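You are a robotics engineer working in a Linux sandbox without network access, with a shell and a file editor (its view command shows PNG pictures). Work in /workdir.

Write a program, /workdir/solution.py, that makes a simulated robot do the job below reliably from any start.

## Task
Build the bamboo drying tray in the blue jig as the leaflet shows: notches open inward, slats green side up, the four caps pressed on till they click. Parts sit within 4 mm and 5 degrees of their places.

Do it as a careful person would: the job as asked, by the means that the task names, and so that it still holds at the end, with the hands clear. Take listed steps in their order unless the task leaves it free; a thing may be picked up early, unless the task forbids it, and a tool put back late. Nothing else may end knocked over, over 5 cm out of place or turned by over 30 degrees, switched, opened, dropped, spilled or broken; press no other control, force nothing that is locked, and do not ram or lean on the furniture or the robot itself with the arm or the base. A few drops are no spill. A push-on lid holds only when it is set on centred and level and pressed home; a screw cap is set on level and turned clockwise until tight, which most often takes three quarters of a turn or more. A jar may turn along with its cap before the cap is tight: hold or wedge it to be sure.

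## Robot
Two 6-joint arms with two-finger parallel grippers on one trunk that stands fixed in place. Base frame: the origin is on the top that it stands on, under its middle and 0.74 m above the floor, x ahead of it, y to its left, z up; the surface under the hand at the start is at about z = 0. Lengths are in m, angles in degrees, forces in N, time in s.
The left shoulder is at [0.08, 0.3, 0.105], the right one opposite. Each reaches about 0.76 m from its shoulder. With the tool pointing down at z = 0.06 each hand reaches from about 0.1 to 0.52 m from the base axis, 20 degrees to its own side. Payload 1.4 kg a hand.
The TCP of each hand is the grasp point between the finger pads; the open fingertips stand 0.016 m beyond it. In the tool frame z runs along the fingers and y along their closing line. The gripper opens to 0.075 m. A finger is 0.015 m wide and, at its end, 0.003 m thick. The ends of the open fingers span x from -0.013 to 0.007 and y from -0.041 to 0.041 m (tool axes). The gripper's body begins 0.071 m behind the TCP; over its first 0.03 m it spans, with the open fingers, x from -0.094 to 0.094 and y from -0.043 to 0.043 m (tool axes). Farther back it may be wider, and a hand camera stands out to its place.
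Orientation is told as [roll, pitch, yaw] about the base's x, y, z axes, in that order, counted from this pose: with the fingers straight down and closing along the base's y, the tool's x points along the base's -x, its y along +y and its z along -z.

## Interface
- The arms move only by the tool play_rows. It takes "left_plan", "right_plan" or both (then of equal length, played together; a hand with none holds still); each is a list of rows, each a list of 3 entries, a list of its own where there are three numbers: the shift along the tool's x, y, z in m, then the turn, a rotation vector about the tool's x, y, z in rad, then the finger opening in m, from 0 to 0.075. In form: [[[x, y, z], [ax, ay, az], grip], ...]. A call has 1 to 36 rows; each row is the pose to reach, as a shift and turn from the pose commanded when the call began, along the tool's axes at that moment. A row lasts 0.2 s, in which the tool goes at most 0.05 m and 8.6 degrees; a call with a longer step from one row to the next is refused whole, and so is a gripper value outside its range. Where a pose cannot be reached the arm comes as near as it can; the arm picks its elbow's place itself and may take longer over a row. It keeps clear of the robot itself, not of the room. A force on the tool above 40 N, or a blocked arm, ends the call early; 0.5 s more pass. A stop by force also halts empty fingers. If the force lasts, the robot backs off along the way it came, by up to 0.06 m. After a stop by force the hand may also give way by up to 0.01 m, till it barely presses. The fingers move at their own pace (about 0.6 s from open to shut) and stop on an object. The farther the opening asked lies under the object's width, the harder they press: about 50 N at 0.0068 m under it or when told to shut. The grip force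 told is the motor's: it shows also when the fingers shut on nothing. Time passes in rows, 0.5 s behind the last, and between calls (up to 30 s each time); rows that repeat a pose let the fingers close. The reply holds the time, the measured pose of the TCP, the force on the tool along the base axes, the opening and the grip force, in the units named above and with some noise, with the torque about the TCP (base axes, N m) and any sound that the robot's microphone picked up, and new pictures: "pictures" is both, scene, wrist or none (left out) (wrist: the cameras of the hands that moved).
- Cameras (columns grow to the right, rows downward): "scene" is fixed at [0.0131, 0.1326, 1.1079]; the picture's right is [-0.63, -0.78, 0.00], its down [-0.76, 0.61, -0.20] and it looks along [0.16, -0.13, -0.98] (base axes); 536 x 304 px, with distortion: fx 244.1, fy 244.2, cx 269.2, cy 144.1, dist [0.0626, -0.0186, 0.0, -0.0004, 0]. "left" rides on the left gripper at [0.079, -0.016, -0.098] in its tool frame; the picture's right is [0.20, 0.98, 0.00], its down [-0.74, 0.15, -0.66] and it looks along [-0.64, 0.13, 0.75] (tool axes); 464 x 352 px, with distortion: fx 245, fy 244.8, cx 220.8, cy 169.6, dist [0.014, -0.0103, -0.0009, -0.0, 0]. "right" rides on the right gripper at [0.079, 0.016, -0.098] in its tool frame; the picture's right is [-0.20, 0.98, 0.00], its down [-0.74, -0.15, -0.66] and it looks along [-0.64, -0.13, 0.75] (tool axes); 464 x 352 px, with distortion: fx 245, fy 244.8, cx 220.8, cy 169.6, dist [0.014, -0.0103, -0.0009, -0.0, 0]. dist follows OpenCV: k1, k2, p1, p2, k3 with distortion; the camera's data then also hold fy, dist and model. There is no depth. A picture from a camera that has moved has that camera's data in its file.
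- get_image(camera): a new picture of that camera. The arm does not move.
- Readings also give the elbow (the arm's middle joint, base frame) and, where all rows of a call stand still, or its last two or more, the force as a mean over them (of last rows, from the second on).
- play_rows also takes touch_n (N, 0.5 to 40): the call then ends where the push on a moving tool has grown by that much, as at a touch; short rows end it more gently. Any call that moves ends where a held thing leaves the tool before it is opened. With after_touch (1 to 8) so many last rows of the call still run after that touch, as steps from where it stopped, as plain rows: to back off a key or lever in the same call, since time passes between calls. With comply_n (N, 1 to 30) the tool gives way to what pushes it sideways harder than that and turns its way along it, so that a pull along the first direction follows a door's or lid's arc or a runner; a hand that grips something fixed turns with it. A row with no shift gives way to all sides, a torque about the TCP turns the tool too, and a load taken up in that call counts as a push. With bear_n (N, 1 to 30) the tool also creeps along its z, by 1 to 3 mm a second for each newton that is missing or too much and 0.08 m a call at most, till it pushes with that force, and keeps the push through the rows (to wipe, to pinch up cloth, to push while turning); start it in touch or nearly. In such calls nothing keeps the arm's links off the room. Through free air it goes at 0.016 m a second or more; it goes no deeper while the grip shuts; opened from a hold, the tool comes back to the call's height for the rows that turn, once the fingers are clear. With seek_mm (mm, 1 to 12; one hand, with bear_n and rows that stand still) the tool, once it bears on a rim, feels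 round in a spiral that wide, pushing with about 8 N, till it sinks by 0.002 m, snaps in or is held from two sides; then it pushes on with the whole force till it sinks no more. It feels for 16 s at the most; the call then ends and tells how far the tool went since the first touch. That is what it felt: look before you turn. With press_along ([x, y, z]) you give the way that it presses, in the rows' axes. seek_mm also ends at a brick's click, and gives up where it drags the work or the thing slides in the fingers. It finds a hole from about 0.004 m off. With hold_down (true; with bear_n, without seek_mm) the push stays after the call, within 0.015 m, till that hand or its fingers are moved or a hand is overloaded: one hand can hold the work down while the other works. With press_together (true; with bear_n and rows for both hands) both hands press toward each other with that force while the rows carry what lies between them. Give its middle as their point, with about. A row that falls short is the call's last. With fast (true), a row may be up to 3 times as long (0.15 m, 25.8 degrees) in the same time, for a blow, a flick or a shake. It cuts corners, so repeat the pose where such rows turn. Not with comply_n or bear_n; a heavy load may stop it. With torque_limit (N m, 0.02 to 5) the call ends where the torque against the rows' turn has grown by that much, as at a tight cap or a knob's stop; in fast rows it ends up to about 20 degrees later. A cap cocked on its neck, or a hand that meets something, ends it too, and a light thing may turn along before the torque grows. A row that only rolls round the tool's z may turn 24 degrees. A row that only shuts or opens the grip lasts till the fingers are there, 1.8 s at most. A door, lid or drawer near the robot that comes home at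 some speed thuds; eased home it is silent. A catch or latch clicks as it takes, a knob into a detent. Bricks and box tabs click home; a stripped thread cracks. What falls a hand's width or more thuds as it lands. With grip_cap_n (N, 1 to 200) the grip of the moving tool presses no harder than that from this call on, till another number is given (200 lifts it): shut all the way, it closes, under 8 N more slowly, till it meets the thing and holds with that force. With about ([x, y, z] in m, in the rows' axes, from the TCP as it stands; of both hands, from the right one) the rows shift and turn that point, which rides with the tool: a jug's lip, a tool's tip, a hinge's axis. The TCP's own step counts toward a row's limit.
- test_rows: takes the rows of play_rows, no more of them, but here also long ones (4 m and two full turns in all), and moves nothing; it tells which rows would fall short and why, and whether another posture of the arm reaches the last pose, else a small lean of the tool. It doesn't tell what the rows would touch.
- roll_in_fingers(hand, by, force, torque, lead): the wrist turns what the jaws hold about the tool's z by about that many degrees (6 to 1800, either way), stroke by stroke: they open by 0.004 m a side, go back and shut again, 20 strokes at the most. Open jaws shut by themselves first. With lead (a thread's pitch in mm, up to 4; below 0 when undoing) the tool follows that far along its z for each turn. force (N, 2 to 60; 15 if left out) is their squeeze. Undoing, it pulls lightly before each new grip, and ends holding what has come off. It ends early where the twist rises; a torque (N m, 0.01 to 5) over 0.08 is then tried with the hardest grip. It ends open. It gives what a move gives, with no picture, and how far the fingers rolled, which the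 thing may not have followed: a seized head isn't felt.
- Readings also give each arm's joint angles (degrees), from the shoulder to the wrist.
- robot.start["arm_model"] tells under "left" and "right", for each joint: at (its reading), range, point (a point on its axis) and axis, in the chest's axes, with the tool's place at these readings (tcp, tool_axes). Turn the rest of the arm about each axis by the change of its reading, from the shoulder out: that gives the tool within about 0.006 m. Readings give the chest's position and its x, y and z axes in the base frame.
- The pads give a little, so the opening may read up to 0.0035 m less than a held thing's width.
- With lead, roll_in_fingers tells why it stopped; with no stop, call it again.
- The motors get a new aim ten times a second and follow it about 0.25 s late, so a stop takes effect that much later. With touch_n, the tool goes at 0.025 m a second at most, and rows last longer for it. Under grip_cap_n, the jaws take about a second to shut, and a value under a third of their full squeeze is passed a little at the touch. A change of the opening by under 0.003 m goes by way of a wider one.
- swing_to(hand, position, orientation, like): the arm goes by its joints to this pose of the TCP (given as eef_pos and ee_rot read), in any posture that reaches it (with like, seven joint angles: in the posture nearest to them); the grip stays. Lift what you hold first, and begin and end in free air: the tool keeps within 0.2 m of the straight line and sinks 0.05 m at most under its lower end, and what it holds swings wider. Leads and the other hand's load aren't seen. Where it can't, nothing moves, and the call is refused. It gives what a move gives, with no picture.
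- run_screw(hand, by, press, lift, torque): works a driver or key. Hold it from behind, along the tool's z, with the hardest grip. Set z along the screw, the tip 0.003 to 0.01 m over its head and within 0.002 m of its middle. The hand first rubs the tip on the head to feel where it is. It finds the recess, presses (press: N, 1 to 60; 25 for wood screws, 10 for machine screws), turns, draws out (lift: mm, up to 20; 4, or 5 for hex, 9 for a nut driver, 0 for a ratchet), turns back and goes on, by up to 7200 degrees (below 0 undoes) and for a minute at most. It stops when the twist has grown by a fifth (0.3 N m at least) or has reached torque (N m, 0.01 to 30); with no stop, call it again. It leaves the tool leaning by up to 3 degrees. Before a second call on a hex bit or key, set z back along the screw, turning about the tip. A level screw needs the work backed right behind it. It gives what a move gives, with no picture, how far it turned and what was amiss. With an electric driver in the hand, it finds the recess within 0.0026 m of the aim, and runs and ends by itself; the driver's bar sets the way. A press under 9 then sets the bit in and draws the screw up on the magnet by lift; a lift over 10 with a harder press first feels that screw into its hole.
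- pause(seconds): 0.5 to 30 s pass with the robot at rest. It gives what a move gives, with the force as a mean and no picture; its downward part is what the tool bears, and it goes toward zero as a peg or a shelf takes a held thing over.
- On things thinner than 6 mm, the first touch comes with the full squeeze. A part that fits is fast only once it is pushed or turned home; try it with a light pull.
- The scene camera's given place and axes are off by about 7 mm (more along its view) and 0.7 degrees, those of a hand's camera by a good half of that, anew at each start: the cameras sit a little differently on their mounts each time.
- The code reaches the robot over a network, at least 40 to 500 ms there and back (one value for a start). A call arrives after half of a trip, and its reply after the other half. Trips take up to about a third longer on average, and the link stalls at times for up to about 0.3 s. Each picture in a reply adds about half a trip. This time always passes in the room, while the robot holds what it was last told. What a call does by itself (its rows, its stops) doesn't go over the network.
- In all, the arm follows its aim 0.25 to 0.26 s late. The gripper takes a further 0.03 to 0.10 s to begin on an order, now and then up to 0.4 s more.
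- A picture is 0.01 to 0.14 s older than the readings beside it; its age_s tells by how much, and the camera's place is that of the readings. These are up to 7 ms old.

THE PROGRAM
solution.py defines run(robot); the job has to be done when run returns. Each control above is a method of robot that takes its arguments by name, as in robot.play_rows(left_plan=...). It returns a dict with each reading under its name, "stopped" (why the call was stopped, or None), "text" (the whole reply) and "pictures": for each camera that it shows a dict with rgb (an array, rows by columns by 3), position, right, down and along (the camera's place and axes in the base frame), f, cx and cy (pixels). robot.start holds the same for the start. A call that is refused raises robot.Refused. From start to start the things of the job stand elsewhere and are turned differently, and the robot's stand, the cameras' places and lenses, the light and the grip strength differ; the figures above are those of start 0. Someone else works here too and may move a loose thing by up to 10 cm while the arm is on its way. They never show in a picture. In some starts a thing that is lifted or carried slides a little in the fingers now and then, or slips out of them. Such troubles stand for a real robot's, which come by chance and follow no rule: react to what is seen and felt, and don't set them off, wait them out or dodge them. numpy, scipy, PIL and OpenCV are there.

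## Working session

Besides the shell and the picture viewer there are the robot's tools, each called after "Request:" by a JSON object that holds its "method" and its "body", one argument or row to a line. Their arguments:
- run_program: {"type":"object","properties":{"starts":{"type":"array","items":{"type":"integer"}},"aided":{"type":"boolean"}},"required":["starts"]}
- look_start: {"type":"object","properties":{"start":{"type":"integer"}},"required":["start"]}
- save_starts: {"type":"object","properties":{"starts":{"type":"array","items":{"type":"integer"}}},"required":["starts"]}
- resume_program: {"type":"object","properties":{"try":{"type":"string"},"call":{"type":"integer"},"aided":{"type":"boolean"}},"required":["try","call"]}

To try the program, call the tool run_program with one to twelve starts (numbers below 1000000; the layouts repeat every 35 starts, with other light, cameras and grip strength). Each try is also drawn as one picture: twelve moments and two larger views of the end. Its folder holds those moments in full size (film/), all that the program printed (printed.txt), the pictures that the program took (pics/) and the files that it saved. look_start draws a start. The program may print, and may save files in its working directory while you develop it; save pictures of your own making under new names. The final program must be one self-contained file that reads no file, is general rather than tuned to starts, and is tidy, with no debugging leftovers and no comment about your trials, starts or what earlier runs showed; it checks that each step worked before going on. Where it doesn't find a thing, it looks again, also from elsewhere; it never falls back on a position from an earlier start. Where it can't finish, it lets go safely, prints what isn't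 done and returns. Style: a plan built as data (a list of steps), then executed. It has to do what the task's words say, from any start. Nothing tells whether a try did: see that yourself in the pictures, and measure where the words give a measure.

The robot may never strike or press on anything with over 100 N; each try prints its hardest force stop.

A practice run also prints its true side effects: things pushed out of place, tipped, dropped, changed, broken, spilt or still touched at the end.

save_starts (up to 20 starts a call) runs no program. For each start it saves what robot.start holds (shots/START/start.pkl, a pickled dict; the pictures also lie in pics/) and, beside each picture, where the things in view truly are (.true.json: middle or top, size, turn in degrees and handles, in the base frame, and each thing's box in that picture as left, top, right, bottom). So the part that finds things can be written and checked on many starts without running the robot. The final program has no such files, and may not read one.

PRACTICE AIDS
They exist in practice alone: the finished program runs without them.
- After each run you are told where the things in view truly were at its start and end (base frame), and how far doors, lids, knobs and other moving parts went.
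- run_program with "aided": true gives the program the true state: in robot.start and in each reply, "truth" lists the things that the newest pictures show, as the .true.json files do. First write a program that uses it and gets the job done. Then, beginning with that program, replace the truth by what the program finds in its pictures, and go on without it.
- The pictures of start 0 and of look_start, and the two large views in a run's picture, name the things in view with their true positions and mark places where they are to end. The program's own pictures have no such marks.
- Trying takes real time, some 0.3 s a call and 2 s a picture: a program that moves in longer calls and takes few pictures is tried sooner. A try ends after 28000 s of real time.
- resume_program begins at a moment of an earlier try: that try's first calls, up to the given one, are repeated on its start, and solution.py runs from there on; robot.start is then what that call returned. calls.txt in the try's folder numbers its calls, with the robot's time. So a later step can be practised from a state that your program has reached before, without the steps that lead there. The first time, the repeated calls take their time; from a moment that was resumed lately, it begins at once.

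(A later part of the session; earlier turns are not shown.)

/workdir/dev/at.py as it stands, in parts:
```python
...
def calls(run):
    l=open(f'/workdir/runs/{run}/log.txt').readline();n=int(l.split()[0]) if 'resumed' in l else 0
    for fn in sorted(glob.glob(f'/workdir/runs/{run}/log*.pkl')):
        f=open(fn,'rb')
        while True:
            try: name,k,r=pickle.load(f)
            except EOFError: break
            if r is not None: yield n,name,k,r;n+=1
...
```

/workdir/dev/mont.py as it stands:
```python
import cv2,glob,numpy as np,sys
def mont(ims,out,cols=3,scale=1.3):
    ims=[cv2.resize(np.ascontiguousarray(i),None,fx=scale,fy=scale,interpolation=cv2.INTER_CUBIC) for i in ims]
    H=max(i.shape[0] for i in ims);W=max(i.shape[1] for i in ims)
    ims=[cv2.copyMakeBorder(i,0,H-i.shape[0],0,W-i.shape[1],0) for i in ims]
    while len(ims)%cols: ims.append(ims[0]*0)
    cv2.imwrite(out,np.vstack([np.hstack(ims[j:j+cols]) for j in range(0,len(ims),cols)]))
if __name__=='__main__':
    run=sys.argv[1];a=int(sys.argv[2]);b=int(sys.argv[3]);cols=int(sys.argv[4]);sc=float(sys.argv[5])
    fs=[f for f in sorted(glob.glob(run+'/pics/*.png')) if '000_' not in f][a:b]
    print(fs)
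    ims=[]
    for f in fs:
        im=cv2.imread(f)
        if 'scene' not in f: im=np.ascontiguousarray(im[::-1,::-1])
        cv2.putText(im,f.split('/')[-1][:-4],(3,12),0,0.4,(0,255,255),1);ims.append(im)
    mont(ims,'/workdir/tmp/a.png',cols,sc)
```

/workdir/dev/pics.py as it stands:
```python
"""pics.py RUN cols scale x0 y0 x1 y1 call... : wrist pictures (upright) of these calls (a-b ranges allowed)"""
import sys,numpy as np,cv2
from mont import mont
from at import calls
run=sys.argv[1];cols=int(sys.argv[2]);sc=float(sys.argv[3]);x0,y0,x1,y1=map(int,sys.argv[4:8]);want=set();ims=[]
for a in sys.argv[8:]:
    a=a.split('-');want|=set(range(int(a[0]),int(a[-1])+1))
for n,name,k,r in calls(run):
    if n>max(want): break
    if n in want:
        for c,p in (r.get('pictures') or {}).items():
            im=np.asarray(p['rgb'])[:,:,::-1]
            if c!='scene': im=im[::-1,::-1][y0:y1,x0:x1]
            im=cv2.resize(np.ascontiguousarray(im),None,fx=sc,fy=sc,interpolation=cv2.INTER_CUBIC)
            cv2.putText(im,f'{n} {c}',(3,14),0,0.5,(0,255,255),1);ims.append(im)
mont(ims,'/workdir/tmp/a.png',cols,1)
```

```bash
cd /workdir; f(){ grep -v "settle\|STOP" runs/017_start$1/log.txt | awk -v a=$2 -v b=$3 '$1>=a && $1<=b' | awk '/trial/{ if (c[$1]++<1) print; next} {print}' | grep -v "  try" | cut -c1-190; }; f 45 241 282; echo; f 62 250 305 | grep -v "look\|in hand"; echo; f 54 283 372 | grep -v "look\|in hand\|miss"
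```

```text
 242   1053  1429|    look 0.88 [0.87] took 0 357
 243   1058  1434|    look 0.82 [0.81] took 0 301
 244   1062  1438|   at grasp [-0.4 -1.3  1.3 -0.  -0.2 -0.1]
 245   1064  1440|   width 0.0002
 247   1068  1444| PRINT While trying to fit the slat at x = +0.000, y = +0.081 of the jig: the slat did not come between the fingers
 255   1104  1485|   trial slat 0 0.88 [ 0.283  0.334 -0.   ] 93 1
 255   1104  1485|   FOUND
 255   1104  1486| fit the slat at x = +0.000, y = +0.081 of the jig: fit left cost 6.5 form 0 tilt 36 at 0.009 opening 0.073 from [ 0.283  0.333 -0.   ]
 257   1121  1502|    look 0.85 [0.84] took 0 394
 258   1126  1507|    look 0.74 [0.74] took 0 432
 259   1130  1511|   at grasp [ 0.6  0.1 -0.1 -0.1 -0.2  0.1]
 260   1132  1513|   width 0.0002
 262   1136  1518| PRINT While trying to fit the slat at x = +0.000, y = +0.081 of the jig: the slat did not come between the fingers
 270   1174  1561|   trial slat 0 0.88 [ 0.288  0.331 -0.   ] 110 1
 270   1174  1561|   FOUND
 270   1174  1562| fit the slat at x = +0.000, y = +0.081 of the jig: lay left cost 5.0 form 0 tilt 47 at 0.064 opening 0.026 from [ 0.288  0.33  -0.   ]
 272   1192  1578|    look 0.81 [0.9] took 0 183
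 273   1197  1583|    look 0.74 [0.82] took 0 133
 274   1201  1587|   at grasp [ 1.4  0.1  5.5  0.  -0.6  0.1]
 275   1203  1589|   at grasp again [ 0.9 -0.2 -0.2 -0.1 -0.2 -0.1]
 276   1205  1592|   width 0.0116
 277   1208  1596|    look 0.65 [0.72, 0.48] took 0 49
 277   1208  1596|    in hand [-0.3 -0.5  0.1 -0.3 -0.1 -0.2]
 278   1215  1608|    look 0.71 [0.8] took 0 47
 278   1215  1608|    in hand [ 0.2  0.3 -0.1  0.2  0.2  0.1]
 279   1220  1616|    look 0.69 [0.82] took 0 49
 279   1220  1616|    in hand [-0.   0.2  0.1  0.1  0.1  0.1]
 279   1220  1616|   laid [[10.5, 0.0, 7.0], [7.2, 0.9, 11.0]]
 279   1220  1616| PRINT While trying to fit the slat at x = +0.000, y = +0.081 of the jig: something is in the way of the slat
 282   1234  1635|    look 0.80 [0.78, 0.64] took 0 48
 282   1234  1635|    in hand [ 0.   0.1  0.1  0.1 -0.   0. ]

 251   1148  1504|   at grasp [ 0.1  0.4  2.2 -0.1 -0.2  0.1]
 252   1151  1507|   at grasp again [ 1.   0.1  2.1 -0.  -0.4  0. ]
 253   1153  1509|   width 0.0
 255   1158  1514| PRINT While trying to fit the slat at x = +0.000, y = +0.108 of the jig: the slat did not come between the fingers
 262   1192  1551|   trial slat 0 0.91 [ 0.391  0.302 -0.   ] 109 1
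 262   1192  1551|   FOUND
 262   1192  1552| fit the slat at x = +0.000, y = +0.108 of the jig: lay left cost 8.7 form 0 tilt 47 at 0.045 opening 0.073 from [ 0.392  0.302 -0.   ]
 265   1212  1571|   at grasp [-1.  -1.2 -0.7 -0.2  0.2 -0.3]
 266   1214  1574|   width 0.0001
 268   1220  1579| PRINT While trying to fit the slat at x = +0.000, y = +0.108 of the jig: the slat did not come between the fingers
 275   1255  1621|   trial slat 0 0.9 [ 0.411  0.309 -0.   ] 130 1
 275   1255  1621|   FOUND
 275   1255  1622| fit the slat at x = +0.000, y = +0.108 of the jig: lay left cost 9.2 form 0 tilt 47 at 0.027 opening 0.073 from [ 0.411  0.309 -0.   ]
 278   1275  1641|   at grasp [ 3.  -1.1  7.7 -0.1 -0.8  0. ]
 279   1278  1643|   at grasp again [ 4.8 -1.9 -0.9 -0.  -1.6 -0.2]
 280   1280  1646|   width 0.0002
 282   1287  1651| PRINT While trying to fit the slat at x = +0.000, y = +0.108 of the jig: the slat did not come between the fingers
 289   1321  1687|   trial slat 0 0.84 [0.425 0.324 0.   ] 175 1
 289   1321  1687|   FOUND
 289   1321  1688| fit the slat at x = +0.000, y = +0.108 of the jig: lay left cost 5.0 form 0 tilt 42 at 0.064 opening 0.026 from [0.426 0.325 0.   ]
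 292   1340  1704|   at grasp [ 0.5 -1.3 -0.2 -0.1  0.  -0. ]
 293   1342  1706|   width 0.0118
 297   1360  1732|   laid [[0.9, 1.2, 0.1], [1.7, 1.5, 0.6]]
 299   1365  1738| fit the slat at x = +0.000, y = +0.108 of the jig: fit left cost 0.0 form 0 tilt 20 at 0.026 opening 0.026 from [0.018 0.266 0.   ]
 302   1379  1753|   at grasp [ 1.2  0.1  3.  -0.  -0.3  0. ]
 303   1382  1755|   at grasp again [ 2.2 -0.2  0.2  0.1 -0.5  0.1]
 304   1384  1757|   width 0.0118

 283   1297  1636|   result True [[0.3, -0.1, -0.0], [0.3, -0.5, -0.0]]
 283   1297  1636| STEP 14 fit the slat at x = +0.000, y = +0.081 of the jig
 283   1297  1637| fit the slat at x = +0.000, y = +0.081 of the jig: lay left cost 8.4 form 0 tilt 47 at 0.010 opening 0.073 from [ 0.342  0.31  -0.   ]
 286   1313  1652|   at grasp [-0.2  0.3  0.3  0.2 -0.1  0.2]
 287   1315  1654|   width 0.0
 289   1319  1658| PRINT While trying to fit the slat at x = +0.000, y = +0.081 of the jig: the slat did not come between the fingers
 296   1349  1693|   trial slat 0 0.89 [ 0.349  0.309 -0.   ] 105 2
 296   1349  1693|   FOUND
 305   1396  1749|   trial slat 0 0.35 [ 0.35   0.308 -0.   ] 104 1
 324   1512  1884|   trial slat 0 0.88 [-0.244  0.169  0.   ] 77 1
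 324   1512  1886| fit the slat at x = +0.000, y = +0.081 of the jig: lay left cost 8.0 form 0 tilt 47 at 0.046 opening 0.043 from [ 0.349  0.309 -0.   ]
 327   1547  1916|   at grasp [-0.  -0.7 -0.4 -0.1 -0.1  0. ]
 328   1549  1918|   width 0.0118
 331   1564  1939|   laid [[2.3, -1.1, 2.8], [2.2, -0.7, 1.0]]
 333   1568  1944| fit the slat at x = +0.000, y = +0.081 of the jig: fit left cost 0.0 form 0 tilt 20 at 0.026 opening 0.026 from [0.201 0.332 0.   ]
 336   1582  1957|   at grasp [ 0.8 -0.2  1.6 -0.2 -0.3 -0.1]
 337   1584  1958|   width 0.0116
 339   1593  1971|   steady None
 342   1607  1999|   down -0.3 [[0.5, 0.1, 1.6], [0.5, 0.2, 1.9]]
 344   1611  2004|   result True [[0.7, 0.4, 0.0], [0.8, 0.2, 0.0]]
 346   1618  2011|   result True [[0.6, 0.3, 0.0], [0.6, 0.2, 0.0]]
 346   1618  2011| STEP 15 fit the slat at x = +0.000, y = +0.108 of the jig
 364   1719  2132|   trial slat 0 0.77 [-0.243  0.171 -0.   ] 77 1
 364   1719  2132|   FOUND
 364   1719  2133| fit the slat at x = +0.000, y = +0.108 of the jig: fit left cost 2.8 form 0 tilt 36 at 0.028 opening 0.026 from [-0.244  0.17   0.   ]
 369   1760  2165| PRINT While trying to fit the slat at x = +0.000, y = +0.108 of the jig: the left arm was stopped: out of reach
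 369   1760  2165| fit the slat at x = +0.000, y = +0.108 of the jig: fit left cost 5.5 form 0 tilt 20 at 0.025 opening 0.073 from [-0.244  0.169  0.001]
 372   1774  2179|   at grasp [-0.5 -1.7  1.4 -0.4  0.  -0. ]
```

```bash
cd /workdir; grep -h -A3 "STOP out of reach" runs/017_start54/log.txt runs/017_start60/log.txt | cut -c1-400; awk '$1>=229 && $1<=243' runs/017_start60/log.txt | grep -v "  try\|look" | cut -c1-200; cd dev; python3 - <<'EOF'
from at import *
for n,name,k,r in calls('017_start54'):
    if n in (365,366,367,368,370):
        print(n,name,r['left_eef_pos'],r['left_joint angles'],[ (x['name'][-6:],x['centre']) for x in r.get('truth',[]) if 'batten' in x['name'] or ('slat' in x['name'] and x['centre'][0]<0.2)])
    if n>370: break
EOF
python3 pics.py 017_start54 3 1.2 0 0 464 352 365-372
```

```text
 368   1759  2164|    STOP out of reach  : [[1.0, 0.0, 0.0], [0.0, 1.0, 0.0], [0.0, 0.0, 1.0]]
 369   1760  2165| PRINT While trying to fit the slat at x = +0.000, y = +0.108 of the jig: the left arm was stopped: out of reach
 369   1760  2165| fit the slat at x = +0.000, y = +0.108 of the jig: fit left cost 5.5 form 0 tilt 20 at 0.025 opening 0.073 from [-0.244  0.169  0.001]
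 370   1766  2171|     try 0.91 offset 0 shows 0.93
--
 239   1092  1503|    STOP out of reach  : [[1.0, 0.0, 0.0], [0.0, 1.0, 0.0], [0.0, 0.0, 1.0]]
 240   1092  1504| PRINT While trying to fit the slat at x = +0.000, y = +0.108 of the jig: the left arm was stopped: out of reach
 240   1092  1505| fit the slat at x = +0.000, y = +0.108 of the jig: fit left cost 6.5 form 0 tilt 28 at 0.008 opening 0.055 from [-0.27   0.237  0.   ]
 241   1097  1510|     try 0.91 offset 0 shows 0.94
 229   1050  1446|    settle [-0.09 -0.21  0.09 -0.03 -0.03 -0.14] [-0.8  0.   0.8]
 229   1050  1447|    in hand [-0.1  0.   0.2  0.  -0.   0.1]
 229   1050  1447|   miss [[-1.9, -1.9, 0.5], [-1.9, -1.2, 0.5]]
 230   1055  1452|    settle [-0.07  0.    0.26 -0.13  0.03  0.04] [-0.5  0.7 -1.2]
 230   1055  1452|   miss [[-0.5, 0.6, -1.2], [-0.5, 0.7, -1.2]]
 232   1065  1475|    settle [ 0.2  -0.01 -0.07 -0.28 -0.23 -0.02] [ 1.8 -0.1  0.3]
 232   1065  1475|    in hand [ 0.1 -0.  -0.  -0.1 -0.1 -0. ]
 232   1065  1475|   down -0.3 [[1.5, 0.2, 0.4], [1.5, -0.3, -0.3]]
 234   1070  1481|    settle [ 0.05  0.72  0.3  -0.22  0.05  0.12] [ 0.2  1.3 -5.6]
 234   1070  1481|   result True [[0.7, 0.4, -0.0], [0.7, -0.3, -0.0]]
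 236   1078  1489|   result True [[0.5, 0.4, 0.0], [0.5, -0.1, 0.0]]
 236   1078  1489| STEP 15 fit the slat at x = +0.000, y = +0.108 of the jig
 236   1078  1489| fit the slat at x = +0.000, y = +0.108 of the jig: fit left cost 5.4 form 0 tilt 10 at 0.024 opening 0.073 from [-0.27   0.236  0.   ]
 238   1090  1501|    settle [ 0.02 -0.03 -0.81 -1.54 -0.62 -0.41] [ -3.  -10.5   3.7]
 239   1092  1503|    STOP out of reach  : [[1.0, 0.0, 0.0], [0.0, 1.0, 0.0], [0.0, 0.0, 1.0]]
 240   1092  1504| PRINT While trying to fit the slat at x = +0.000, y = +0.108 of the jig: the left arm was stopped: out of reach
 240   1092  1505| fit the slat at x = +0.000, y = +0.108 of the jig: fit left cost 6.5 form 0 tilt 28 at 0.008 opening 0.055 from [-0.27   0.237  0.   ]
 242   1102  1516|    settle [-0.13 -0.09  0.23  0.24  0.41 -0.08] [ 0.4  2.4 -1.3]
 243   1107  1520|    settle [ 0.16 -0.   -0.57 -0.22 -0.12 -0.09] [ 0.7 -3.4  2.4]
 243   1107  1520|   at grasp [ 0.7 -3.4  2.4 -0.6  0.   0.2]
365 play_rows [0.2598, 0.3012, 0.2084] [-0.4, -25.1, 0.0, 105.3, 75.1, 89.9, -0.1] [('batten', [0.333, 0.027, 0.04]), ('batten', [0.333, -0.237, 0.04]), ('o slat', [0.088, 0.065, 0.005])]
366 play_rows [0.1021, 0.0964, 0.0565] [70.3, -34.9, 0.0, 147.6, 36.7, 73.3, -26.3] [('batten', [0.333, 0.027, 0.04]), ('batten', [0.333, -0.237, 0.04]), ('o slat', [0.088, 0.065, 0.005])]
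367 play_rows [0.0989, 0.0911, 0.0293] [71.5, -31.9, 0.0, 152.9, 28.1, 73.3, -26.1] [('batten', [0.333, 0.027, 0.04]), ('batten', [0.333, -0.237, 0.04]), ('o slat', [0.088, 0.065, 0.005])]
368 play_rows [0.0992, 0.0914, 0.029] [71.4, -31.9, 0.0, 152.9, 28.1, 73.3, -26.1] [('batten', [0.333, 0.027, 0.04]), ('batten', [0.333, -0.237, 0.04]), ('o slat', [0.088, 0.065, 0.005])]
370 play_rows [0.0978, 0.0932, 0.0622] [81.4, -20.2, 0.0, 135.1, 47.6, 98.0, 22.6] [('batten', [0.333, 0.027, 0.04]), ('batten', [0.333, -0.237, 0.04]), ('o slat', [0.088, 0.065, 0.005])]
```

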